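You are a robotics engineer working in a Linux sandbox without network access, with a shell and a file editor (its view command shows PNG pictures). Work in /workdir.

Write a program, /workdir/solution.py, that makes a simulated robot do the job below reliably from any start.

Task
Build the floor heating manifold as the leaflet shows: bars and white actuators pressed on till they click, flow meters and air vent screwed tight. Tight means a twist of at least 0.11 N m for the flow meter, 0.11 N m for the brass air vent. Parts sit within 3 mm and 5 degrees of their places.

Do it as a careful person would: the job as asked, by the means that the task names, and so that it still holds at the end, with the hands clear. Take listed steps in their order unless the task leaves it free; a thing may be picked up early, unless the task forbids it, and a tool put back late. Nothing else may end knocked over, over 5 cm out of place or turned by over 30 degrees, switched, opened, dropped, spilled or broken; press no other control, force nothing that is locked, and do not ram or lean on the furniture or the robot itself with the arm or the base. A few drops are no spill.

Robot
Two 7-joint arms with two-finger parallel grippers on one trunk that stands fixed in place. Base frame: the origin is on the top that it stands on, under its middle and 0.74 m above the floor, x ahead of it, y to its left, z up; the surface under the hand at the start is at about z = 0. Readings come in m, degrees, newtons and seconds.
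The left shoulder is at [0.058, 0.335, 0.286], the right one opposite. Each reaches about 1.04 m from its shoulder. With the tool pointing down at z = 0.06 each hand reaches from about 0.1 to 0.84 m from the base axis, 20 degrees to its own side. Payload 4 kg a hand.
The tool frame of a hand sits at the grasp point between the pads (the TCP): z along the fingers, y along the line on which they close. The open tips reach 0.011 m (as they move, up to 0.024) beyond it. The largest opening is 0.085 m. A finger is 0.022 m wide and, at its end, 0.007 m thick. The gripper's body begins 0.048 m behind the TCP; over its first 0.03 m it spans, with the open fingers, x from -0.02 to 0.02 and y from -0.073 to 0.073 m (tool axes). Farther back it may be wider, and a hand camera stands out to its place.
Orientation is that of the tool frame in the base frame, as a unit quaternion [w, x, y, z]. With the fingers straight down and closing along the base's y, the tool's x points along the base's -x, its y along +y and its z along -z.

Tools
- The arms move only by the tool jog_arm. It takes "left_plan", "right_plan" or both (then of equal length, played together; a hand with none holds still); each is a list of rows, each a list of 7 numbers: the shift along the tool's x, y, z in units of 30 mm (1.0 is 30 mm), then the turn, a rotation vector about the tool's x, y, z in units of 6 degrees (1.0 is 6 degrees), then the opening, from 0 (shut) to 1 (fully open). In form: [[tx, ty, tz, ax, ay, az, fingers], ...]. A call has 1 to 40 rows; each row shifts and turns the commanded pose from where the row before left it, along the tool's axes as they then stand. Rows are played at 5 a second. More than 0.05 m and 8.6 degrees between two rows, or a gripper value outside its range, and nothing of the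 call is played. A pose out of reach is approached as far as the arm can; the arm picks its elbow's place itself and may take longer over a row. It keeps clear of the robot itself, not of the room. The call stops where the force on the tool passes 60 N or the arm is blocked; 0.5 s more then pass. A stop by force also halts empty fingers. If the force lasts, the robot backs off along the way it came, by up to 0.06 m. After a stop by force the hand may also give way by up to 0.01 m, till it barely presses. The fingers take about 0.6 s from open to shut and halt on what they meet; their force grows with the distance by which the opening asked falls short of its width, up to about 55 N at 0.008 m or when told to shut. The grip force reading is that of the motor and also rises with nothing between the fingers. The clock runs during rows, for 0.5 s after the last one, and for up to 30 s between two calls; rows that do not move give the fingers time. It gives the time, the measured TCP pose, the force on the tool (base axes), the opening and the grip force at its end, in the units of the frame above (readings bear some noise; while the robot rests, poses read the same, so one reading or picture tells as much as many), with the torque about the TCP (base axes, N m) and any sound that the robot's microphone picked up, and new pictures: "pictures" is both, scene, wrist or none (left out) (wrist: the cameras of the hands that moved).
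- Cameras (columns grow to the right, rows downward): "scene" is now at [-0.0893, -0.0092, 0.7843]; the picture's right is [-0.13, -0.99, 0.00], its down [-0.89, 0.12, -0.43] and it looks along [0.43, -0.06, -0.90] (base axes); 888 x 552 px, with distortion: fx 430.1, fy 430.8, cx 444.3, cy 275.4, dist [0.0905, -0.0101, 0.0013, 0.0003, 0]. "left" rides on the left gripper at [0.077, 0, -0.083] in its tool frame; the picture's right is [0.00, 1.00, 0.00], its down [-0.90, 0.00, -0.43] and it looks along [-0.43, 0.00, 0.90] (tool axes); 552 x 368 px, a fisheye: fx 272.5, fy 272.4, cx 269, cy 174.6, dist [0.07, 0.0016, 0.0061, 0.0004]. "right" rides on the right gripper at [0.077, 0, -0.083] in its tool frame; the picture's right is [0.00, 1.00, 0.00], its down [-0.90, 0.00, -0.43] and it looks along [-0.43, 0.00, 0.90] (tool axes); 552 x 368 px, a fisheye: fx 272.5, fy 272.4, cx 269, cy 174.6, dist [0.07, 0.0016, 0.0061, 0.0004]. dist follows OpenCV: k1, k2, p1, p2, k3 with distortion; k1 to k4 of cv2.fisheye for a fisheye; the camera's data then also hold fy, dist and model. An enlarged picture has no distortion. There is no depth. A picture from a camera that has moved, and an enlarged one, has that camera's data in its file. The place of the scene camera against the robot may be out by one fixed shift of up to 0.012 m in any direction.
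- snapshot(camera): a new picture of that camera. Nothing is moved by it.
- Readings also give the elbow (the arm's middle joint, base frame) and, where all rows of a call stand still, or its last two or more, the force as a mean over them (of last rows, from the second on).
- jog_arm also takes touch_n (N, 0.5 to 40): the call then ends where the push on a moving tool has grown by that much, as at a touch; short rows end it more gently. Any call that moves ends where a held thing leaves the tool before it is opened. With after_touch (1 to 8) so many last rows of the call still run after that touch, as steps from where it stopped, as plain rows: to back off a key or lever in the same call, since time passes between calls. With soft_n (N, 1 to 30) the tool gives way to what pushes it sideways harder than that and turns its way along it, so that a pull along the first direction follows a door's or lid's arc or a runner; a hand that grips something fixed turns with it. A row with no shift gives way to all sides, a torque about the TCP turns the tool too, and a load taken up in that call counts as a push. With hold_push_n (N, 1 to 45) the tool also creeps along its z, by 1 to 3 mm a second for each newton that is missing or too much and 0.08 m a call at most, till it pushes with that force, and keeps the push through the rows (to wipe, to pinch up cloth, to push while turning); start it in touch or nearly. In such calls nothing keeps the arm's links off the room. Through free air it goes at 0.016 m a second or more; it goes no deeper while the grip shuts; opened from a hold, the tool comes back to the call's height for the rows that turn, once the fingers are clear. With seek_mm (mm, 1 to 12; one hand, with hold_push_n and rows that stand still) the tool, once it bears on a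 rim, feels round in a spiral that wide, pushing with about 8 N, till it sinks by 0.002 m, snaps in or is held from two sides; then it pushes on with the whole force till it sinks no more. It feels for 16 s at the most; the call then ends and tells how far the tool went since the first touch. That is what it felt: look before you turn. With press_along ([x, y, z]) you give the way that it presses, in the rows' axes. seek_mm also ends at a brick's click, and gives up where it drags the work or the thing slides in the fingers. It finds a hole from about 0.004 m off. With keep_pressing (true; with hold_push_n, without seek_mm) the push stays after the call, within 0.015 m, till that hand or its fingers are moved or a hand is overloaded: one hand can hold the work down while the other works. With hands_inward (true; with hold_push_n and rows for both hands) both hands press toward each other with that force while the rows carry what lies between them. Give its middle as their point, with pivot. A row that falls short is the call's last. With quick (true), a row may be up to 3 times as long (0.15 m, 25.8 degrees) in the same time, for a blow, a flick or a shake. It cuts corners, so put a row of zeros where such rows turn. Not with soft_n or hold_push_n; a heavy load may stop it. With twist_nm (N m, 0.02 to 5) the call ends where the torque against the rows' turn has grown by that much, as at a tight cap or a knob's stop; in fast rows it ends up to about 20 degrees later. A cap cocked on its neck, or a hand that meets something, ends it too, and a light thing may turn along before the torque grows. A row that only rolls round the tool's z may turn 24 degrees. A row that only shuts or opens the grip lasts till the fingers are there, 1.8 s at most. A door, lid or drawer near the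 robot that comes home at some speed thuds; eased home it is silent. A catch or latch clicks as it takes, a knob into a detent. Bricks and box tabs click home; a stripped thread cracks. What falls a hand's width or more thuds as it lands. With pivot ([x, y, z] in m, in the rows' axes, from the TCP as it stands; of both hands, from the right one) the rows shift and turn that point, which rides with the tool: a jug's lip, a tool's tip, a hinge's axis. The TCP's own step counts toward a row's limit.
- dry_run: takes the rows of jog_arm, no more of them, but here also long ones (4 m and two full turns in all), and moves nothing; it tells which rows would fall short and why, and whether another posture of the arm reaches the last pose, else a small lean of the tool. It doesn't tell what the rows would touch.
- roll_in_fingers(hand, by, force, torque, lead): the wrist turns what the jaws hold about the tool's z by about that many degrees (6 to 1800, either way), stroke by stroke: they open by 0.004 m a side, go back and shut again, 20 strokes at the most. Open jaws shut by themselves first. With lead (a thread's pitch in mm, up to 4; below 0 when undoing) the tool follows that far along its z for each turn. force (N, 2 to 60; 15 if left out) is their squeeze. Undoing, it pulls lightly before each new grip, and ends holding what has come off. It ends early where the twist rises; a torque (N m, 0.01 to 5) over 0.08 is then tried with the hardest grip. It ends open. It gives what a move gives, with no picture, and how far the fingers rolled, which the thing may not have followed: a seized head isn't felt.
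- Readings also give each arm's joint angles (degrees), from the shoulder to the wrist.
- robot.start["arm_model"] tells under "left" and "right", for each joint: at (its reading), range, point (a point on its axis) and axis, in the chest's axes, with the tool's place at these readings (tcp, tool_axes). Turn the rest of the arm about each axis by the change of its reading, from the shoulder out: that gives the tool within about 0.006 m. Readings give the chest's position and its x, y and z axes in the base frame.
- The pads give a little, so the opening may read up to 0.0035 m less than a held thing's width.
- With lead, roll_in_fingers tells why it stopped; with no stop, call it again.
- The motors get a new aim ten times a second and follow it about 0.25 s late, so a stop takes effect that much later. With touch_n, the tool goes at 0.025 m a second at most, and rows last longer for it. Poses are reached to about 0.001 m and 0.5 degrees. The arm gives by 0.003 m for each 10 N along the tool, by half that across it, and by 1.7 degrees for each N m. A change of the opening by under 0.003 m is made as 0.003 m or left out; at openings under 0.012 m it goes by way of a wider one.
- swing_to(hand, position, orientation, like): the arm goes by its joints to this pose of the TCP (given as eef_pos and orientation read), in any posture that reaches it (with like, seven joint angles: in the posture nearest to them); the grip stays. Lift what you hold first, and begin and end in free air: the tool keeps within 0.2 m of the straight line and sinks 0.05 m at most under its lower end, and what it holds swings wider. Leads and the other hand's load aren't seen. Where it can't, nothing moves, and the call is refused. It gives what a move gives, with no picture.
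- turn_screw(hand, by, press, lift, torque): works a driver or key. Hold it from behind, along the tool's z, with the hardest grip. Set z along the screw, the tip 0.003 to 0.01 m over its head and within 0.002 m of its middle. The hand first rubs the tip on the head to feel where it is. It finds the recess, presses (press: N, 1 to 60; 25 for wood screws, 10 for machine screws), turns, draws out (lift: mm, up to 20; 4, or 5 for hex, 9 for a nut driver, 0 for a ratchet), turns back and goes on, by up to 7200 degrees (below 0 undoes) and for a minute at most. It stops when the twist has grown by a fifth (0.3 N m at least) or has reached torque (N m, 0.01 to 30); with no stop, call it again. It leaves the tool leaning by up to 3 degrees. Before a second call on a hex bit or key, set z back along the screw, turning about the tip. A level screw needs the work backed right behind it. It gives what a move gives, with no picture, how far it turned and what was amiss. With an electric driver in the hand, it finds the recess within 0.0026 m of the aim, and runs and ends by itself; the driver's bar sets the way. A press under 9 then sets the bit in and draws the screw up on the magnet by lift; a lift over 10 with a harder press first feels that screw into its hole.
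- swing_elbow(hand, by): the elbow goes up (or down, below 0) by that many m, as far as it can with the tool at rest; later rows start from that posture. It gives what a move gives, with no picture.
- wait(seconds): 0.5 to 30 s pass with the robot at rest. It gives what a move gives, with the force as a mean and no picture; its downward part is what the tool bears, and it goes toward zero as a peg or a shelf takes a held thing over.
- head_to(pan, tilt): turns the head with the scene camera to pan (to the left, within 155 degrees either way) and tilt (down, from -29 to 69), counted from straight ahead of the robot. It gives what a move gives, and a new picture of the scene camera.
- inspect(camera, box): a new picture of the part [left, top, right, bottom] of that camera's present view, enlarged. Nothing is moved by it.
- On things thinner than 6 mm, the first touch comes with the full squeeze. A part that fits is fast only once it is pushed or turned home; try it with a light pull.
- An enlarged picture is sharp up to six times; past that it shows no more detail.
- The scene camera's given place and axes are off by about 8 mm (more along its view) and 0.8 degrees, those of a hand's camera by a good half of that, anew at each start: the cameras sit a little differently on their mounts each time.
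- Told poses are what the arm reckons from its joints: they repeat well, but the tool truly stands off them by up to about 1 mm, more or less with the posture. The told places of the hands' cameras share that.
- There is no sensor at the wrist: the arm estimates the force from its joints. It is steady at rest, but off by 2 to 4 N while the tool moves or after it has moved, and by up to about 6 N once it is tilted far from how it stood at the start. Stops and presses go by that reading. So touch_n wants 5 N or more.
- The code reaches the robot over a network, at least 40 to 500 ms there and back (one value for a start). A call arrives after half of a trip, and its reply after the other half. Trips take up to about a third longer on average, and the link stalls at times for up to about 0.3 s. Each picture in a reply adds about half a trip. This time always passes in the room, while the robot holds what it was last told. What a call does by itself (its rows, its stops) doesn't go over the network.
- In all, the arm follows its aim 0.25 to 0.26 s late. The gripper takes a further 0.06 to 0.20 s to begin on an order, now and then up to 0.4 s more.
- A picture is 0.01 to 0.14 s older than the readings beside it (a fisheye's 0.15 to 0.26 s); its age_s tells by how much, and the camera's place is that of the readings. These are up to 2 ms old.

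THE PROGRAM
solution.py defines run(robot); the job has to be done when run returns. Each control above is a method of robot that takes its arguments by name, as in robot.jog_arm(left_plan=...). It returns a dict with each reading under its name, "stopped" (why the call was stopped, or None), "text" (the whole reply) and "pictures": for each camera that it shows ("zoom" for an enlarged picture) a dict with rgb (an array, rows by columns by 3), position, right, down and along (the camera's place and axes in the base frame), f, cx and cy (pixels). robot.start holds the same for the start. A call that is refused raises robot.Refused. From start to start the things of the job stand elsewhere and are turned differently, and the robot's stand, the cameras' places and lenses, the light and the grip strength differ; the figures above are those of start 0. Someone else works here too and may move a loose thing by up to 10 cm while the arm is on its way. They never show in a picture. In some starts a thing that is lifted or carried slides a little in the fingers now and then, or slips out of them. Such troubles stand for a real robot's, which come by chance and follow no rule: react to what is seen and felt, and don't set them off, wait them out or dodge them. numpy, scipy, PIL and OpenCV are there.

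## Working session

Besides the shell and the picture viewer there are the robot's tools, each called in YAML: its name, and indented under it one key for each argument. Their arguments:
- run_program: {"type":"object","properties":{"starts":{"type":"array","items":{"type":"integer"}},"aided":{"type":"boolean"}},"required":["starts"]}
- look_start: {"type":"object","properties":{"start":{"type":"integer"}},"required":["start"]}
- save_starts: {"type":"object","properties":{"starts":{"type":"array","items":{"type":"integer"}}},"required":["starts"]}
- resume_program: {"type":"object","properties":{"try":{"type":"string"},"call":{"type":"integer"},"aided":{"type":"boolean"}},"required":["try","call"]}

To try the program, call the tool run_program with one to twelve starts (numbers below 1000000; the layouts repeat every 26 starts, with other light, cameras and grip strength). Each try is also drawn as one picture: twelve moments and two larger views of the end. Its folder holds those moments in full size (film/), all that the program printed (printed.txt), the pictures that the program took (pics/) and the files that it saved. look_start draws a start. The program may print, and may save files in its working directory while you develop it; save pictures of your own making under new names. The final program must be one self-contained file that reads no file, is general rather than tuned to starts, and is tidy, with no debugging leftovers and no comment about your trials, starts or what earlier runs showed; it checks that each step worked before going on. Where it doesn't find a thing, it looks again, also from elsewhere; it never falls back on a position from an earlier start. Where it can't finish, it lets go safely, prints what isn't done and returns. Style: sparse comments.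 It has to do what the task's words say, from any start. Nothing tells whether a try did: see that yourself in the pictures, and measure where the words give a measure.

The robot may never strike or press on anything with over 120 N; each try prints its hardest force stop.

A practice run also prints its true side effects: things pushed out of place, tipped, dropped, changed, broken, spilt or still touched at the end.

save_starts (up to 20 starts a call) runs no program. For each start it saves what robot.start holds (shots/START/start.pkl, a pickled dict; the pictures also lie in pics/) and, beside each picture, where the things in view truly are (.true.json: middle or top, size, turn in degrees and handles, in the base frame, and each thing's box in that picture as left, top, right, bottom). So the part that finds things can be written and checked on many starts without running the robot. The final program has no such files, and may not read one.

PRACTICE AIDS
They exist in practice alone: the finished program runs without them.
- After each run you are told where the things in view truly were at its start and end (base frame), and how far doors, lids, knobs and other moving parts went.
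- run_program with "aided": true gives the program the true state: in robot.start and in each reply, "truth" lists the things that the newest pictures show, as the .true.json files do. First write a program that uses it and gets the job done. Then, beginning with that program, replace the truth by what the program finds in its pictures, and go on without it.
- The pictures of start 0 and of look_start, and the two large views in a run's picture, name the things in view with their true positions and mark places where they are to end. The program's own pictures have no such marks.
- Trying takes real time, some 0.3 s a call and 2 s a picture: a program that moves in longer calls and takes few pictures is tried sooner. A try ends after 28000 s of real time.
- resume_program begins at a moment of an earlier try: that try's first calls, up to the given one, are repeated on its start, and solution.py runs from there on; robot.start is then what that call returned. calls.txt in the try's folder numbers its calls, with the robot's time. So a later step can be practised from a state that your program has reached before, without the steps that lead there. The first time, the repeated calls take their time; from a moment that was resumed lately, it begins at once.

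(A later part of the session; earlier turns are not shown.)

```bash
cd /workdir; ls dev tmp | head -80; wc -l dev/p*.py; cat dev/build.sh; cat dev/p7_job.py
```

```text
dev:
base0.py
build.sh
dims.py
dims2.py
dims3.py
dims4.py
exp1.py
exp2.py
exp3.py
exp4.py
explore.py
fake.py
hook.py
kin_check.py
lib.py
mklay.py
old_shapes.py
p1_geom.py
p2_arm.py
p3_shapes.py
p4_vision.py
p5_plan.py
p6_robot.py
p7_job.py
replay.py
stress.py
stress2.py
t1.py
t2.py
t3.py
t4.py
tri.py
verbose

tmp:
OA.pkl
OB.pkl
RA.pkl
RB.pkl
a.png
a.py
b.png
c.png
cal.py
cal005.pkl
cal005b.pkl
cal014.pkl
cases_a.pkl
cases_m.pkl
d.png
da.txt
dev_018
dev_019
dev_020
dev_021
dev_021pre
dev_022
dim2.py
dim3.py
dimfit.py
drops.py
e.png
e1.py
e2.py
e3.py
e4.py
e5.py
ed.py
ev.py
ev2.py
f0.txt
f1.txt
f10.txt
f18.txt
f2.txt
f5.txt
fa.txt
fb.txt
foot.py
   67 dev/p1_geom.py
   94 dev/p2_arm.py
  230 dev/p3_shapes.py
  314 dev/p4_vision.py
  360 dev/p5_plan.py
  165 dev/p6_robot.py
  699 dev/p7_job.py
 1929 total
#!/bin/bash
cd /workdir/dev; cat p1_geom.py p2_arm.py p3_shapes.py p4_vision.py p5_plan.py p6_robot.py p7_job.py > ../solution.py
[ "$1" = final ] || cat hook.py >> ../solution.py
python3 -m py_compile ../solution.py && wc -l ../solution.py


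# ---------------------------------------------------------------- the work place

LOOKOUTS = [(0.3, 0), (0.25, -0.5), (0.25, 0.5), (0.1, -0.25), (0.1, 0.25), (0.5, -0.45), (0.5, 0.4), (0, -0.5), (0, 0.5)]


class Thing:
    """A loose part as last seen; close tells that a hand's camera saw it from near by."""

    def __init__(self, kind, T, score, close):
        self.kind, self.T, self.score, self.close = kind, T, score, close

    @property
    def middle(self):
        return apply(self.T, self.kind.middle)

    @property
    def upright(self):
        return self.T[2, 2] > 0.75

    @property
    def body(self):
        return self.kind.solids, self.T

    def overlaps(self, bodies, share=0):
        core = self.kind.middle + 0.6 * (self.kind.skin - self.kind.middle)
        return np.mean(clearance(apply(self.T, core)[:, None], 0, bodies) < 0) > share


class Bench:
    """What is known of the work place, and the ways to look at it and to move about in it."""

    def __init__(self, robot):
        self.link = Link(robot)
        self.hands = [Hand(self.link, side) for side in ('left', 'right')]
        self.scene_correction = np.eye(4)
        self.edge = self.leaflet = self.board = self.lost = None
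        self.fitted, self.loose, self.examined = [], [], []
        self.attempt = 0

    def other(self, hand):
        return self.hands[hand is self.hands[0]]

    @property
    def middle(self):
        """The y of the table's middle."""
        return self.edge - 0.625 if self.edge else self.board[1, 3]

    def mast(self):
        return mast_solids(self.link.state['head pan, tilt'][0]), np.eye(4)

    def manifold(self):
        return [] if self.board is None else [(BOARD.solids, self.board), *((kind.solids, self.board @ seat) for kind, seat in self.fitted)]

    def obstacles(self, without=None):
        wall = max((self.edge or 0) / MM + 60, 435)
        room = [Box(NONE, (680, 1000), (-1500, 1500), (0, 1500)), Box(NONE, (-1000, 1000), (wall, wall + 400), (0, 1500)),
                Box(NONE, (-220, 0), (-90, 90), (520, 900))]
        if self.leaflet is None:
            room.append(Box(NONE, (400, 700), (-700, 450), (0, 280)))
        leaflet = [] if self.leaflet is None else [(LEAFLET_HULL, self.leaflet)]
        return [(room, np.eye(4)), self.mast(), *leaflet, *self.manifold(), *(thing.body for thing in self.loose if thing is not without)]

    def mover(self, hand, width=None, without=None, beside=None):
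        """A planner for this hand, with the other one where it is, or as given."""
        other = self.other(hand)
        beside = [*other.bodies(), *other.load()] if beside is None else beside
        load = apply(hand.held, hand.kind.skin) if hand.kind else np.zeros((0, 3))
        return Mover(hand.arm, [*self.obstacles(without), *beside], hand.width if width is None else width, load)

    def aside(self, hand):
        """The bodies of the other arm when it is parked."""
        other = self.other(hand)
        return other.bodies(other.home)

    def ranked(self, hand, ways):
        """The ways in, as cost, goal index and posture, the best first; chance varies the choice after a failure."""
        index, Q, cost = ways
        cost = cost + hand.effort(Q) + 0.7 * self.attempt * RANDOM.random(index.max(initial=0) + 1)[index]
        return [(cost[k], index[k], Q[k]) for k in np.argsort(cost)]

    def travel(self, hand, ways):
        """Takes the arm to the best of the ranked postures that it finds a route to, and gives its goal's index."""
        found = self.mover(hand).first_route(hand.q, ways, 0.1 * self.attempt)
        if not found:
            raise Trouble(f'no way was found for the {hand.side} hand')
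        for waypoint in found[1]:
            hand.swing(waypoint)
        return found[0]

    def park(self, hand):
        if hand.home is None:
            goals = [pose([0.4, 0.32 * hand.sign, 0.66], frame(EX - EZ, -EY) @ turn(EZ, roll)) for roll in (0, -45, 45, -90, 90, 180)]
            self.travel(hand, self.ranked(hand, self.mover(hand).ways_in(goals, range(len(goals)))))
            hand.home = hand.q
        elif np.abs(hand.q - hand.home).max() > 20 or gap(hand.T, hand.arm.fk(hand.home))[0] > 0.02:
            self.travel(hand, [(0, 0, hand.home)])

    def view(self, hand=None, target=None, radius=0):
        """A new view from a hand's camera, or else from the scene camera."""
        picture = hand.picture(target, radius) if hand else self.link.call('snapshot', camera='scene')['pictures']['scene']
        robot = [self.mast()]
        for each in self.hands:
            arm, gripper = each.bodies()
            robot += [arm, (gripper[0][:2] + gripper[0][6:], gripper[1]) if each is hand else gripper]
        view = View(picture, hand.correction if hand else self.scene_correction, robot)
        if self.board is not None:
            view.tell_brass_from([(BOARD.solids[:1], self.board)])
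        return view

    def go_and_see(self, target, distance, hands=None, lean=0, heading=None, unlike=()):
        """Aims a hand's camera at the target from that far, and from another side than these views; gives that hand."""
        screens = [self.mast(), *self.manifold()[1:], *([(LEAFLET.solids, self.leaflet)] if self.leaflet is not None else [])]
        plans = []
        for hand in hands or self.hands:
            poses, leans, headings = map(np.array, zip(*viewpoints(target, hand.mount[:3, 3], distance)))
            costs = np.abs(leans - lean) / 25 + (0 if heading is None else np.abs((headings - heading + 180) % 360 - 180) / 15)
            eyes = carried(poses, hand.mount[None, :3, 3])[:, 0]
            costs += 4 * (cast(screens, target + 0.02 * EZ, unit(eyes - target))[0] < distance)
            costs += sum(3 * ramp(unit(eyes - target) @ unit(view.eye - target), 0.6, 0.95) for view in unlike)
            mover = self.mover(hand, beside=self.aside(hand))
            if ways := self.ranked(hand, mover.ways_in(poses, costs, most=30)):
                plans.append((ways[0][0] + 2 * np.linalg.norm(hand.arm.shoulder - target), hand, mover, ways))
        for _, hand, mover, ways in sorted(plans, key=lambda plan: plan[0]):
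            if mover.first_route(hand.q, ways, detours=0):
                self.park(self.other(hand))
                self.travel(hand, ways)
                return hand
        raise Trouble('there is no way to look there')

    def on_table(self, point):
        return -0.12 < point[0] < 0.72 and (self.edge is None or self.edge - 1.27 < point[1] < self.edge + 0.02)

    def spot(self, view, kind, hidden):
        """Everything in the view that may be of this kind, the likeliest first."""
        found = []
        for colour, at in kind.spots:
            for uv in blobs(view, (view.colours[colour] > 0.5) & ~hidden, apply(kind.rests[0], at)[2], kind.area)[:8]:
                point = view.at_height(uv, 0.03)
                if self.on_table(point):
                    on_board = kind in PARTS and (np.abs(apply(inverse(self.board), point)[:2]) < [0.095, 0.15]).all()
                    score, T = recognise(view, kind, colour, at, uv, 0.012 * on_board)
                    if T is not None:
                        found.append(Thing(kind, T, score, view.pixel(point) < 0.75 * MM + kind.size / 400))
        return sorted(found, key=lambda thing: -thing.score)

    def observe(self, view):
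        """Brings the list of loose parts up to date with the view, and gives the view back."""
        fixed = [*self.manifold(), (LEAFLET.solids, self.leaflet), *(body for hand in self.hands for body in hand.load())]
        hidden = view.cover([*view.robot, *fixed[1:], (BOARD.solids[3:], self.board)], 2 * MM)
        unseen = [thing for thing in self.loose if rate(view, thing.kind, thing.T, fixed)[1] < 0.7]
        hidden |= view.cover([thing.body for thing in unseen if thing.close], 3 * MM)
        seen = []
        for group in ((RED_BAR, BLUE_BAR), (METER,), (ACTUATOR, VENT)):
            wanted = [kind for kind in group if self.missing(kind)]
            for thing in sorted((thing for kind in wanted for thing in self.spot(view, kind, hidden)), key=lambda thing: -thing.score):
                least = max(LEAST[thing.kind], (0.4 - 0.02 * self.attempt) * thing.close)
                if thing.score > least and not thing.overlaps([*fixed, *(other.body for other in seen)]):
                    thing.close &= rate(view, thing.kind, thing.T)[1] > 0.7
                    seen.append(thing)
            hidden |= view.cover([thing.body for thing in seen], 3 * MM)
        self.loose = seen + [thing for thing in unseen if not thing.overlaps([other.body for other in seen])]
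        return view

    def strays(self, view, kind):
        """Patches in the view that have this kind's colour and that nothing known accounts for."""
        colour = kind.spots[0][0]
        mask, alike = view.colours[colour] > 0.5, (colour,)
        if colour == WHITE:
            # In the shade on the board, white is known only by not being wood.
            mask |= view.cover([(BOARD.solids[:1], self.board)], -4 * MM) & (view.colours[WOOD] < 0.2)
            alike = WHITE, STEEL, GLASS, GREY, RED, BLUE, DARK, HOLE
        known = [*self.manifold(), *(thing.body for thing in self.loose if thing.kind is not kind or thing.close)]
        known = [([solid for solid in solids if solid.colour % SHADE in alike], T) for solids, T in known]
        mask &= ~view.cover([*view.robot, (LEAFLET.solids, self.leaflet), *known], 3 * MM)
        spots = blobs(view, mask, 0.03, kind.area)
        return [uv for uv, point in zip(spots, view.at_height(spots, 0.03)) if self.on_table(point) and point[0] > 0]

    def missing(self, kind):
        return sum(each is kind for each, _ in STEPS) - sum(each is kind for each, _ in self.fitted)

    def survey_room(self, view):
        self.edge = left_edge(view) or self.edge
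        hidden = view.cover(view.robot, 0)
        for kind, name in ((BOARD, 'board'), (LEAFLET, 'leaflet')):
            found = self.spot(view, kind, hidden)
            if found and found[0].score > LEAST[kind]:
                setattr(self, name, found[0].T)

    def calibrate(self, hand, doubt):
        """Works out how the hand's camera truly sits, and the board's place (known to doubt mm), from four sides."""
        views = []
        for heading, distance in ((0, 0.33), (90, 0.21), (180, 0.21), (-90, 0.33)):
            middle = apply(self.board, BOARD.middle)
            self.go_and_see(middle, distance, [hand], 20, heading)
            views.append(self.view(hand, middle, 0.56 * distance))
            if len(views) == 1 and doubt > 3:
                self.board = search(views, BOARD, [self.board], grid(30, 2), 2 * MM)[0][1]
            self.board = fit(views, BOARD, self.board, [doubt, doubt, 0, 0, 0, doubt / 5], [12, 9, 6, 4, 2.5, 1.5, 1], lens=[4, 4, 4, 0.5, 0.5, 0.5])
            hand.correction = inverse(views[0].told) @ views[0].T
        if min(rate(view, BOARD, self.board)[0] for view in views) < LEAST[BOARD]:
            raise Trouble(f'the views of the {hand.side} camera do not agree on the board')

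    def set_up(self):
        self.edge = left_edge(self.view())
        for hand in self.hands:
            hand.line(shifted(hand.T, max(0, 0.41 - hand.T[2, 3]) * EZ))
        for hand in self.hands:
            self.park(hand)
        self.link.call('head_to', pan=0, tilt=62)
        scene = self.view()
        self.survey_room(scene)
        if self.board is None or self.leaflet is None:
            raise Trouble('the board or the leaflet is not to be seen')
        rough = self.board
        for hand, doubt in zip(self.hands, (10, 1)):
            self.calibrate(hand, doubt)
        self.park(self.hands[1])
        scene = self.view()
        scene.T = self.board @ inverse(rough) @ scene.T
        fit([scene], BOARD, self.board, np.zeros(6), [10, 6, 4, 3], lens=[8, 8, 8, 0.6, 0.6, 0.6])
        self.scene_correction = inverse(scene.told) @ scene.T
        self.survey_leaflet(scene)
        self.observe(scene)

    def survey_leaflet(self, view):
        found = self.spot(view, LEAFLET, view.cover(view.robot, 0))
        if found and found[0].score > LEAST[LEAFLET]:
            self.leaflet = found[0].T

    def look_over(self, place=None, distance=0.4):
        """Observes the place with a hand's camera, or else the whole table with the scene camera; gives that view."""
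        if place is not None:
            with contextlib.suppress(Trouble):
                return self.observe(self.view(self.go_and_see(place, distance)))
        for hand in self.hands:
            self.park(hand)
        return self.observe(self.view())

    def examine(self, kind, point):
        """The part that lies askew near the point, as views from three sides have it, or None."""
        views, reach, found = [], 2 * kind.size + 0.02, [(0, None)]
        for lean in (0, 38, 38):
            views.append(self.view(self.go_and_see(point, 0.17 + 0.7 * reach, lean=lean, unlike=views), point, reach))
        for k, view in enumerate(views):
            for uv in self.strays(view, kind)[:2]:
                if max(score for score, _ in found) < 0.65:
                    found.append(recognise_askew(views[k:] + views[:k], kind, uv, self.manifold()))
        score, T = max(found, key=lambda item: item[0])
        if score < max(LEAST[kind] + 0.05, 0.42) or Thing(kind, T, score, True).overlaps(self.manifold(), 0.1):
            return None
        self.loose = [thing for thing in self.loose if not thing.overlaps([(kind.solids, T)])] + [Thing(kind, T, score, True)]
        return self.loose[-1]

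    def follow_up(self, view, kind):
        """A part of that kind behind one of the stray patches in the view, or None."""
        points = [view.at_height(uv, 0.03) for uv in self.strays(view, kind)]
        for point in sorted(points, key=lambda point: np.linalg.norm(point - self.board[:3, 3]))[:2]:
< truncated lines 353-506 >
...thing, bodies)
            raise Trouble(f'there was no way to grip the {kind.name}')
        self.park(self.other(hand))
        hand.fingers(some[0][2])
        G, width, _, _ = some[self.travel(hand, ways)]
        grasp = inverse(thing.T) @ G
        self.approach(hand, thing, grasp, from_above([G])[0])
        G = thing.T @ grasp
        if hand.touch(G, 10) and gap(hand.T, G)[0] > 3 * MM:
            raise Trouble(f'the fingers met something over the {kind.name}')
        hand.take(kind, inverse(grasp), width)
        self.loose = [each for each in self.loose if each is not thing]
        places = np.linspace(hand.trail[-1], hand.trail[0], 9)
        free = self.mover(hand).tool_gap(np.array([pose(place, G[:3, :3]) for place in places])) > TRANSIT
        hand.trail[0] = places[free.argmax() if free.any() else -1]
        return hand

    def free_places(self, height, room):
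        """Places over the table with their costs; the dearest are those over the board."""
        points = np.array([(x, y, height) for x in (0.22, 0.28, 0.34) for y in self.middle + np.arange(-0.45, 0.46, 0.05)])
        outside = np.abs(apply(inverse(self.board), points)[:, 1]) - 0.15
        return points, 2.5 * ramp(outside, room, 0) + (points[:, 1] / 0.3) ** 2

    def offers(self, giver, B, cost, opening):
        """Postures in which the giver can hold the part out to the other hand, whose tool is to come to B, with costs."""
        taker = self.other(giver)
        places = [(point, extra + (z - 0.11) / 0.04 + np.linalg.norm(point - giver.T[:3, 3]))
                  for z in (0.11, 0.14, 0.2, 0.26) for point, extra in zip(*self.free_places(z, 0.06))]
        poses, costs = map(np.array, zip(*sorted(meetings(B, taker.sign, places), key=lambda item: item[1])[:500]))
        index, Q, totals = self.mover(giver, beside=self.aside(giver)).ways_in(poses, costs + cost, -0.07 * poses[:, None, :3, 2], most=160)
        totals += giver.effort(Q)
        best = list({index[k]: k for k in np.argsort(-totals)}.values())
        poses, Q, goals = poses[index[best]], Q[best], poses[index[best]] @ B
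        ways = self.ranked(taker, self.mover(taker, opening, beside=[]).ways_in(goals, totals[best], -0.09 * goals[:, None, :3, 2]))
        found = {}
        for total, k, goal in ways[:150:2]:
            if k not in found and len(found) < 8:
                q = giver.arm.track(Q[[k]], poses[k], 12)[0][0]
                mover = self.mover(taker, opening, beside=[*giver.bodies(q), (giver.kind.solids, poses[k] @ giver.held)])
                if mover.gap(np.array([goal]))[0] > TRANSIT and mover.first_route(taker.home, [(0, 0, goal)], detours=0):
                    found[k] = total, 0, q
        return list(found.values())

    def hand_over(self, giver):
        """Passes the part to the other hand, which takes it from its top; gives that hand, or None if it cannot be done."""
        taker, kind = self.other(giver), giver.kind
        opening = kind.top_width + 16 * MM
        offers = [offer for B, cost in takings(kind, giver.held)[:2] for offer in self.offers(giver, B, cost, opening)]
        if not offers:
            return None
        self.park(taker)
        self.travel(giver, sorted(offers, key=lambda offer: offer[0]))
        self.check_held(giver)
        choices = takings(kind, giver.held)
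        goals = np.array([giver.T @ B for B, _ in choices]).reshape(-1, 4, 4)
        taker.fingers(opening)
        ways = self.mover(taker, beside=giver.bodies()).ways_in(goals, [cost for _, cost in choices], -0.09 * goals[:, None, :3, 2])
        grasp = inverse(giver.held) @ choices[self.travel(taker, self.ranked(taker, ways))][0]
        taker.mark()
        taker.line(giver.T @ giver.held @ grasp @ pose(-0.045 * EZ))
        before = giver.held
        self.check_held(giver, [self.view(taker, apply(giver.T @ giver.held, kind.middle), kind.size + 0.02)])
        if apart(kind, before, giver.held) > (5 * MM if kind.spins else 10 * MM):
            raise Trouble(f'the {kind.name} has slid in the fingers')
        G = giver.T @ giver.held @ grasp
        taker.line(G @ pose(-0.03 * EZ))
        if taker.touch(G, 10) and gap(taker.T, G)[0] > 3 * MM:
            raise Trouble(f'the hands met over the {kind.name}')
        giver.check_load()
        held = inverse(grasp)
        taker.take(kind, pose(held[:3, 3], frame(held[:3, 2], EY)) if kind.spins else held, kind.top_width)
        taker.trail.clear()
        giver.mark(-0.07 * giver.T[:3, 2])
        giver.let_go(14 * MM)
        giver.back_out()
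        self.park(giver)
        return taker

    def put_down(self, hand):
        """Lays the part on the table, well away from other things and within the reach of both hands."""
        kind, goals, costs = hand.kind, [], []
        points, _ = self.free_places(0, 0.1)
        bodies = [*self.obstacles(), *(body for each in self.hands for body in each.bodies(each.home))]
        rooms = clearance(points[:, None] + 0.01 * EZ, kind.size, bodies, 0.06)
        for (G, cost), yaw, point, room in ((*a, *b) for a in itertools.product(layings(kind, hand.held, hand.width), range(0, 360, 45))
                                            for b in zip(points, rooms) if b[1] > 0.01):
            goals.append(pose(point) @ turned(EZ, yaw) @ G)
            costs.append(cost + (point[1] / 0.25) ** 2 - 50 * room)
        if not goals:
            raise Trouble(f'there is no place to put the {kind.name} down')
        goals, costs = np.array(goals)[np.argsort(costs)[:400]], np.sort(costs)[:400]
        self.park(self.other(hand))
        ways = self.mover(hand, hand.width + 12 * MM).ways_in(shifted(goals, 2 * MM * EZ), costs, from_above(goals))
        G = goals[self.travel(hand, self.ranked(hand, ways))]
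        hand.mark()
        hand.line(shifted(G, 0.03 * EZ))
        hand.mark()
        hand.touch(shifted(G, -4 * MM * EZ), 7)
        self.loose.append(Thing(kind, G @ hand.held, 2, False))
        hand.let_go(12 * MM)
        hand.back_out()

    def ways_to_seat(self, hand, kind, held, seat):
        """The poses that the part may take on its seat, and the ranked ways of this hand to bring it there."""
        seats = [seat @ turned(EZ, a) for a in (range(0, 360, 30) if kind.spins else [0])]
        goals = [self.board @ each @ inverse(held) for each in seats]
        mover = Mover(hand.arm, [*self.obstacles(), *self.aside(hand)], kind.top_width + 10 * MM, apply(held, kind.skin))
        return seats, self.ranked(hand, mover.ways_in(goals, np.zeros(len(goals)), [0.07 * EZ, HOVER * EZ], 180 * (kind in SCREWED)))

    def fetch(self, kind, seat):
        """A hand that holds a part of that kind from its top and can reach the seat."""
        costs = [min((way[0] for G, _ in fitting_grasps(kind, [EY])[:2] for way in self.ways_to_seat(hand, kind, inverse(G), seat)[1]),
                     default=np.inf) for hand in self.hands]
        fitters = [hand for hand, cost in zip(self.hands, costs) if cost < min(costs) + 1.5]
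        if self.holder() and self.attempt % 3 == 2:
            self.put_down(self.holder())
        for _ in range(4):
            hand = self.holder() or self.grip(self.find(kind), fitters)
            hand.back_out()
            if abs(hand.held[1, 2 * kind.spins]) < 0.1:
                self.check_held(hand)
                if hand.held[2, 2] > -0.85 and self.other(hand) in fitters:
                    hand = self.hand_over(hand) or hand
                if hand.held[2, 2] < -0.85 and self.ways_to_seat(hand, kind, hand.held, seat)[1]:
                    return hand
            self.put_down(hand)
        raise Trouble(f'the {kind.name} cannot be taken in a way that suits its fitting')

    def refit_board(self, view, others=()):
        """The board's pose as this view has it, by all that is built on it."""
        whole = Kind('manifold', [solid for solids, T in self.manifold() for solid in moved(solids, inverse(self.board) @ T)], [], [], 0, 4)
        return fit([view], whole, self.board, [1.5, 1.5, 1, 0.1, 0.1, 0.3], [3, 2, 1.2, 0.8], [*others, *(thing.body for thing in self.loose)])

    def set_on(self, hand, seat):
        """Lowers the part onto its seat till it touches, and gives the seat's pose as the hand's camera has it."""
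        kind = hand.kind
        seats, ways = self.ways_to_seat(hand, kind, hand.held, seat)
        self.park(self.other(hand))
        self.at_seat, self.rolled, self.tight, self.link.clicked = True, 0, False, False
        seat = seats[self.travel(hand, ways)]
        hand.mark()
        self.check_held(hand)
        target = self.board @ seat
        for _ in range(4):
            hand.line(shifted(target, HOVER * EZ) @ inverse(hand.held))
            view = self.check_held(hand)
            target = self.refit_board(view, hand.load()) @ seat
            if apart(kind, hand.T @ hand.held, shifted(target, HOVER * EZ)) < (2 if kind.spins else 5) * MM:
                break
        hand.line(shifted(target, (REST[kind] + 8) * MM * EZ) @ inverse(hand.held), 0.01)
        hand.touch(shifted(target, (REST[kind] - 7) * MM * EZ) @ inverse(hand.held), 8)
        if self.height(hand, target) > REST[kind] + 3:
            hand.hold(15, seek_mm=4)
            hand.relax()
        if self.height(hand, target) > REST[kind] + (4 if kind.spins else 11):
            raise Trouble(f'the {kind.name} stands {self.height(hand, target):.0f} mm over its seat')
        return target

    @staticmethod
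    def height(hand, target):
        return ((hand.T @ hand.held)[2, 3] - target[2, 3]) / MM

    def press(self, hand):
        """Presses the held part home till it clicks."""
        if not self.link.clicked:
            hand.hold(45)
        for _ in range(14):
            if not self.link.clicked and hand.reading('wrist_force')[2] < 54:
                hand.play([shifted(hand.T, -2 * MM * EZ)])
        hand.relax()
        if not self.link.clicked:
            raise Trouble(f'the {hand.kind.name} did not click')

    def start_thread(self, hand, target):
        """Gives the held part its first turn about its own axis, then sets the open hand true over it."""
        start = hand.T
        axis = pose((start @ hand.held)[:3, 3])
        hand.play([axis @ turned(EZ, -a) @ inverse(axis) @ start for a in range(7, 141, 7)], hold_push_n=8)
        hand.relax()
        true = pose([*target[:2, 3], hand.T[2, 3] + 2 * MM], frame(-EZ, start[:3, 1]))
        hand.let_go(9 * MM)
        hand.line(true)

    def roll(self, hand, by, **options):
        """Rolls the part in the fingers, and tells whether it held the torque asked for."""
        hand.kind = None
        reply = self.link.call('roll_in_fingers', hand=hand.side, by=by, lead=np.copysign(2, by), force=25, **options)
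        hand.opening = hand.width
        if hand.width < 0.01:
            raise Trouble('the fingers found nothing to turn')
        self.rolled += np.copysign(reply['fingers rolled'], by)
        return 'torque asked for' in str(reply['stopped'])

    def tighten(self, hand, kind):
        """Screws the part on till it holds the torque at the end of its thread; where it jams sooner, it is eased back."""
        for _ in range(6):
            if self.roll(hand, 720, torque=0.2):
                self.tight = self.rolled > 750
                if self.tight:
                    return
                self.roll(hand, -120)
        raise Trouble(f'the {kind.name} does not come tight')

    def on_seat(self, kind, seat):
        """The part that a hand's camera sees standing on that seat, or None."""
        middle = apply(self.board @ seat, kind.middle)
        view = self.view(self.go_and_see(middle, 0.25, lean=38), middle, kind.size + 0.08)
        view.T = self.board @ inverse(self.refit_board(view)) @ view.T
        fits = [fit([view], kind, shifted(self.board @ seat, lift * MM * EZ), [0.7, 0.7, 3, 1, 1, 0.5], [4, 3, 2, 1.2, 0.8], self.manifold())
                for lift in (0, REST[kind])]
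        score, T = max(((rate(view, kind, T, self.manifold())[0], T) for T in fits), key=lambda item: item[0])
        lift = np.clip((T - self.board @ seat)[2, 3], 0, REST[kind] * MM)
        return Thing(kind, shifted(self.board @ seat, lift * EZ), score, True) if score > 0.6 * max(LEAST[kind], 0.4) else None

    def fasten(self, kind, seat):
        """Brings a part onto the seat, or takes up the one that was left loose there, and makes it fast."""
        standing = self.on_seat(kind, seat) if self.at_seat and not self.holder() else None
        if standing:
            hand = self.grip(standing, self.hands, 180 * (kind in SCREWED))
        else:
            hand = self.fetch(kind, seat)
            target = self.set_on(hand, seat)
            if kind in SCREWED:
                self.start_thread(hand, target)
        hand.trail.clear()
        hand.mark(0.075 * EZ)
        if kind in SCREWED:
            self.tighten(hand, kind)
        else:
            self.press(hand)
        hand.let_go(11 * MM)
        hand.back_out()

    def is_fast(self, kind):
        return self.at_seat and (self.tight if kind in SCREWED else self.link.clicked)

    def build(self):
        """Does the next step."""
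        kind, seat = STEPS[len(self.fitted)]
        if not self.is_fast(kind):
            self.fasten(kind, seat)
        if not self.is_fast(kind):
            raise Trouble(f'the {kind.name} came loose again')
        self.fitted.append((kind, seat))
        self.at_seat = False

    def recover(self):
        """Opens the hands that carry nothing, and brings both into free air."""
        for hand in sorted(self.hands, key=lambda hand: bool(hand.kind)):
            if not hand.kind and hand.opening == 0:
                hand.let_go(11 * MM)
            hand.back_out()

    def persist(self, name, step, tries):
        """Tries a step till it works, and tells whether it did. A slip does not count against the way that was tried."""
        self.attempt = 0
        for _ in range(3 * tries):
            try:
                self.recover()
                step()
                return True
            except Dropped as slip:
                print(f'{name}: {slip}')
                self.lost = slip.place
            except Trouble as trouble:
                print(f'{name}: {trouble}')
                self.attempt += 1
                if self.attempt == tries:
                    break
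        return False

    def finish(self):
        for hand in self.hands:
            if hand.kind:
                self.put_down(hand)
            self.park(hand)


def run(robot):
    job = Job(robot)
    if job.persist('looking round', job.set_up, 3):
        for kind, _ in STEPS:
            if not job.persist(kind.name, job.build, 8):
                break
    job.persist('clearing the hands', job.finish, 4)
    left = [kind.name for kind, _ in STEPS[len(job.fitted):]]
    print('Not fitted: ' + ', '.join(left) if left else 'The manifold is built.')
```

```bash
cd /workdir; cat dev/p6_robot.py; cat dev/hook.py; cat tmp/ed.py
```

```text
# ---------------------------------------------------------------- the robot

class Trouble(Exception):
    """A step did not work out; the job may try it again."""


class Dropped(Trouble):
    def __init__(self, kind, place):
        super().__init__(f'the {kind.name} slipped out of the fingers')
        self.kind, self.place = kind, place


class Link:
    """Passes calls to the robot, keeps its latest readings and notes when a click is heard."""

    def __init__(self, robot):
        self.robot, self.state, self.clicked = robot, dict(robot.start), False

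    def call(self, name, **args):
        try:
            reply = getattr(self.robot, name)(**args)
        except self.robot.Refused as refusal:
            raise Trouble(f'{name} was refused: {refusal}') from None
        self.state.update(reply)
        heard = str(reply.get('heard'))
        self.clicked = 'snap' in heard or self.clicked and 'pop' not in heard
        return reply


def between(A, B, step, degrees=7):
    """Evenly spaced poses from A (left out) to B."""
    distance, swing = gap(A, B)
    n = int(max(distance / step, swing / degrees)) + 1
    spin = rotvec(A[:3, :3].T @ B[:3, :3])
    return [pose(A[:3, 3] + u * (B[:3, 3] - A[:3, 3]), A[:3, :3] @ rotation(u * spin)) for u in np.arange(1, n + 1) / n]


class Hand:
    """One arm with its gripper and its camera. kind and held tell what it holds and where, in the tool's frame;
    trail lists the places that lead back out of a tight spot."""

    def __init__(self, link, side):
        self.link, self.side, self.sign = link, side, 1 if side == 'left' else -1
        self.arm = Arm(link.state['arm_model'][side], pose(link.state['chest position']))
        self.lens = View(link.state['pictures'][side])
        self.mount, self.correction = inverse(self.T) @ self.lens.T, np.eye(4)
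        self.opening, self.kind, self.held, self.grip, self.home, self.trail = 0.085, None, None, 0, None, []

    def reading(self, name):
        return np.array(self.link.state[f'{self.side}_{name}'], float)

    @property
    def T(self):
        return pose(self.reading('eef_pos'), Rotation.from_quat(np.roll(self.reading('orientation'), -1)).as_matrix())

    @property
    def q(self):
        return self.reading('joint angles')

    @property
    def width(self):
        return float(np.clip(self.reading('grip_width'), 0, 0.085))

    def load(self):
        return [(self.kind.solids, self.T @ self.held)] if self.kind else []

    def bodies(self, q=None):
        return [arm_body(self.arm, self.q if q is None else q), hand_body(self.T if q is None else self.arm.fk(q), self.width)]

    def effort(self, Q):
        """The cost of going to these postures, which is higher with a load."""
        return np.abs(Q - self.q).max(1, initial=0) / (80 if self.kind else 300)

    def check_load(self):
        if self.kind and self.opening == 0 and self.width < min(self.grip - 3 * MM, self.kind.top_width - 4 * MM):
            kind, self.kind = self.kind, None
            raise Dropped(kind, apply(self.T @ self.held, kind.middle))

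    def play(self, poses, **options):
        """Leads the tool through the poses, a row for each, and gives the last reply."""
        poses, reply = [self.T, *poses], {}
        steps = [inverse(A) @ B for A, B in zip(poses, poses[1:])]
        rows = [[*(S[:3, 3] / 0.03).round(6).tolist(), *(np.degrees(rotvec(S)) / 6).round(6).tolist(), self.opening / 0.085]
                for S in steps]
        while rows and not reply.get('stopped'):
            reply, rows = self.link.call('jog_arm', **{f'{self.side}_plan': rows[:40]}, **options), rows[40:]
        self.check_load()
        return reply

    def line(self, goal, step=0.02):
        for _ in range(3):
            stopped = self.play(between(self.T, goal, step))['stopped']
            if stopped or gap(self.T, goal)[0] < 1.8 * MM:
                break
        if stopped or gap(self.T, goal)[0] > 5 * MM:
            raise Trouble(f'the {self.side} hand did not get through: {stopped or "out of reach"}')

    def touch(self, goal, force):
        """Goes slowly towards the goal, and tells whether it met something on the way."""
        return bool(self.play(between(self.T, goal, 3 * MM), touch_n=force)['stopped'])

    def hold(self, force, **options):
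        """Presses straight down with that force."""
        rows = [[0] * 6 + [self.opening / 0.085]] * 10
        return self.link.call('jog_arm', **{f'{self.side}_plan': rows}, hold_push_n=force, press_along=(-self.T[2, :3]).tolist(), **options)

    def fingers(self, opening):
        self.opening = float(np.clip(opening, 0, 0.085))
        self.play([self.T])

    def take(self, kind, held, width):
        self.fingers(0)
        if not width - 5 * MM < self.width < width + 4 * MM:
            raise Trouble(f'the fingers shut to {self.width / MM:.0f} mm on the {kind.name}')
        self.kind, self.held, self.grip = kind, held, self.width

    def let_go(self, play):
        self.kind = None
        self.fingers(self.width + play)

    def mark(self, by=0):
        self.trail.append(self.T[:3, 3] + by)

    def back_out(self):
        while self.trail:
            self.line(pose(self.trail.pop(), self.T[:3, :3]))

    def swing_to(self, T, q):
        orientation = np.roll(Rotation.from_matrix(T[:3, :3]).as_quat(), 1)
        return self.link.call('swing_to', hand=self.side, position=T[:3, 3].tolist(), orientation=orientation.tolist(), like=q.tolist())

    def relax(self):
        """Makes the measured pose the commanded one, which pressing leaves deeper and aside."""
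        with contextlib.suppress(Trouble):
            self.swing_to(self.T, self.q)

    def swing(self, q, tries=2):
        """Goes to the posture along a straight line of joint angles."""
        for goal in np.linspace(self.q, q, int(np.abs(q - self.q).max() / 70) + 2)[1:]:
            try:
                reply = self.swing_to(self.arm.fk(goal), goal)
            except Trouble:
                if not tries:
                    raise
                self.swing((self.q + goal) / 2, tries - 1)
                self.swing(goal, tries - 1)
                continue
            self.check_load()
            if reply['stopped']:
                raise Trouble(f'the {self.side} arm was stopped: {reply["stopped"]}')

    def picture(self, target=None, radius=0):
        """The whole view of the hand's camera, or the part round the target, enlarged; placed by the tool's reading."""
        if target is None:
            picture = self.link.call('snapshot', camera=self.side)['pictures'][self.side]
        else:
            camera = self.T @ self.mount @ self.correction
            ring = frame(target - camera[:3, 3], camera[:3, 1])[:, :2].T * radius
            uv = self.lens.project(target + np.vstack([ring, -ring]), camera)
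            side = int(np.clip(np.ptp(uv, axis=0).max(), 60, min(self.lens.shape)))
            corner = np.clip(uv.mean(0) - side / 2, 0, np.array(self.lens.shape[::-1]) - side).astype(int)
            picture = self.link.call('inspect', camera=self.side, box=[*corner.tolist(), *(corner + side).tolist()])['pictures']['zoom']
        return dict(picture, position=self.T[:3, 3] - frame(picture['along'], picture['down']) @ inverse(self.mount)[:3, 3])


# ---- dev hook
import pickle, time, traceback, os, sys
np.set_printoptions(suppress=True, precision=1, linewidth=220)
_NAMES = {'red manifold bar': RED_BAR, 'blue manifold bar': BLUE_BAR, 'flow meter': METER, 'valve actuator': ACTUATOR, 'brass air vent': VENT}
_REC, _TRUTH, _JOB = [], [[]], []
def _pack(r):
    r = dict(r)
    if r.get('pictures'):
        r['pictures'] = {c: {**p, 'rgb': cv2.imencode('.png', np.asarray(p['rgb']), [cv2.IMWRITE_PNG_COMPRESSION, 1])[1]} for c, p in r['pictures'].items()}
    return r
class _Spy:
    def __init__(s, robot):
        s.robot, s.start, s.Refused = robot, robot.start, robot.Refused
        _REC.append(('start', {}, _pack(robot.start)))
    def __getattr__(s, name):
        def f(**k):
            try: r = getattr(s.robot, name)(**k)
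            except s.Refused as e:
                _REC.append((name, k, str(e))); print(f'      [{len(_REC)-1}] refused', name, str(e)[:100]); raise
            _REC.append((name, k, _pack(r)))
            if r.get('pictures') and 'truth' in r: _TRUTH[0] = r['truth']
            odd = [l[:170] for l in r.get('text', '').split('\n') if l.startswith(('stopped', 'heard', 'fingers rolled')) or 'leant' in l or 'out of reach' in l or 'left the' in l]
            if odd: print(f'      [{len(_REC)-1}]', name, *odd)
            return r
        return f
def _err(kind, T):
    m = apply(T, kind.middle if kind.spins else [-.005, 0, .001])
    c = [t for t in _TRUTH[0] if _NAMES.get(t['name']) is kind]
    if not c: return ''
    t = min(c, key=lambda t: np.linalg.norm(t['centre'] - m))
    return f"err {(m - t['centre']) * 1000} tilt {angle(T[:3, 2], EZ):.1f}/{t['tilt']}"
def _wrap(cls, name, after):
    f = getattr(cls, name)
    def g(self, *a, **k):
        t = time.process_time()
        try: r = f(self, *a, **k)
        except Trouble as e:
            print(f'  [{len(_REC)-1}] {name} FAILED {e}'); raise
        text = after(self, r, *a, **k)
        if text is not None: print(f"  [{len(_REC)-1}] {self.link.state.get('time_s', 0):.0f}s cpu {time.process_time()-t:.1f} {name} {text}")
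        return r
    setattr(cls, name, g)
def _held(h): return f'{h.side} w {h.width*1000:.1f} p {h.held[:3,3]*1000} axis {np.degrees(h.held[:3,2] if h.kind.spins else h.held[:3,0])}' if h.kind else 'empty'
_wrap(Bench, 'observe', lambda s, r, v: ''.join(f"\n        {t.kind.name} {t.score:.2f} {'close' if t.close else ''} {t.middle*1000} {_err(t.kind, t.T)}" for t in s.loose if v.pixel(np.array([.3,0,0])) > 1.5*MM and v.eye[2] > .7 or np.linalg.norm(t.middle[:2] - v.at_height(np.array(v.shape[::-1])/2, 0)[:2]) < .15))
_wrap(Bench, 'survey_room', lambda s, r, v: f'edge {s.edge} board {None if s.board is None else s.board[:3,3]*1000} leaflet {None if s.leaflet is None else s.leaflet[:3,3]*1000}')
_wrap(Bench, 'calibrate', lambda s, r, h, d: f'{h.side} {h.correction[:3,3]*1000} {np.degrees(rotvec(h.correction))*10}/10 board {s.board[:3,3]*1000} {np.degrees(rotvec(s.board))[2]:.2f}')
_wrap(Bench, 'set_up', lambda s, r: f'scene {s.scene_correction[:3,3]*1000} {np.degrees(rotvec(s.scene_correction))}')
_wrap(Bench, 'travel', lambda s, r, h, w: f'{h.side} {h.T[:3,3]*1000} z {h.T[:3,2]*10} q {h.q.round()} cost {w[0][0]:.2f} n {len(w)}' if os.path.exists('/workdir/dev/verbose') else None)
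_wrap(Job, 'approach', lambda s, r, h, t, g, v: f'{t.kind.name} {_err(t.kind, t.T)} F {h.reading("wrist_force")}')
_wrap(Job, 'grip', lambda s, r, *a: _held(r))
_wrap(Job, 'check_held', lambda s, r, h, more=(): f'{_held(h)} score {rate(r, h.kind, h.T @ h.held)[0]:.2f} {_err(h.kind, h.T @ h.held)}')
_wrap(Job, 'hand_over', lambda s, r, h: r and f'{_held(r)} at {r.T[:3,3]*1000}')
_wrap(Job, 'put_down', lambda s, r, h: f'{h.T[:3,3]*1000}')
_wrap(Job, 'refit_board', lambda s, r, *a: f'{(r[:3,3]-s.board[:3,3])*1000}')
_wrap(Job, 'set_on', lambda s, r, h, seat: f'{h.side} over seat {((h.T @ h.held)[:3,3]-r[:3,3])*1000} F {h.reading("wrist_force")} q {h.q.round()}')
_wrap(Job, 'press', lambda s, r, h: f'z {(h.T @ h.held)[2,3]*1000:.1f}')
_wrap(Job, 'start_thread', lambda s, r, h, t: f'{(h.T[:3,3]-t[:3,3])*1000} q {h.q.round()}')
_wrap(Job, 'tighten', lambda s, r, h, k: f'{h.T[:3,3]*1000} q {h.q.round()}')
_wrap(Job, 'on_seat', lambda s, r, kind, seat: 'NONE' if r is None else f'score {r.score:.2f} lift {(r.T - s.board @ seat)[2,3]*1000:.1f} {_err(kind, r.T)}')
_wrap(Job, 'build', lambda s, r: f'======== {s.fitted[-1][0].name} DONE rolled {s.rolled}')
_OUT, _view = [], Bench.view
def _noted(s, hand=None, target=None, radius=0):
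    v = _view(s, hand, target, radius); r = _REC[-1][2]
    _OUT.append(dict(n=len(_REC)-1, by=sys._getframe(1).f_code.co_name, side=hand and hand.side, pic=list(r['pictures'].values())[0], T=v.T.copy(), truth=r.get('truth'), board=s.board, leaflet=s.leaflet, fitted=len(s.fitted), pan=s.link.state['head pan, tilt'][0],
       hands={h.side: dict(T=h.T, q=h.q, width=h.width, kind=h.kind and h.kind.name, held=h.held, mount=h.mount, correction=h.correction) for h in s.hands}))
    return v
Bench.view = _noted
_run, _print, _LOG = run, print, []
def run(robot):
    global print
    t = time.time()
    if type(robot).__name__ != 'Replay':
        def print(*a):
            line = ' '.join(map(str, a)); _LOG.append(line)
            if not line.startswith(' '): _print(f'[{len(_REC)-1}]', line)
    try: _run(_Spy(robot))
    except Exception:
        print(traceback.format_exc())
    finally:
        print(f'calls {len(_REC)-1} cpu {time.process_time():.0f} wall {time.time()-t:.0f}')
        if type(robot).__name__ != 'Replay':
            open('log.txt', 'w').write('\n'.join(_LOG)); pickle.dump((_REC, _OUT), open('rec.pkl', 'wb'))
_wrap(Bench, 'examine', lambda s, r, kind, p: f'{kind.name} at {p*1000} ' + ('NONE' if r is None else f'score {r.score:.2f} {(r.middle - s.board[:3,3])*1000} {_err(kind, r.T)}'))
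_wrap(Job, 'shove', lambda s, r, t, b: f'{t.kind.name} to {t.middle*1000}')
def sub(f,a,b,n=1):
    f='/workdir/dev/'+f+('' if f.endswith('.py') else '.py');s=open(f).read();assert s.count(a)>=1,(f,a);s=s.replace(a,b) if n==0 else s.replace(a,b,n);open(f,'w').write(s)
def between(f,a,b,new):
    "replace from the start of a up to (not including) b"
    f='/workdir/dev/'+f+('' if f.endswith('.py') else '.py');s=open(f).read();i=s.index(a);j=s.index(b,i) if b else len(s);open(f,'w').write(s[:i]+new+s[j:])
```

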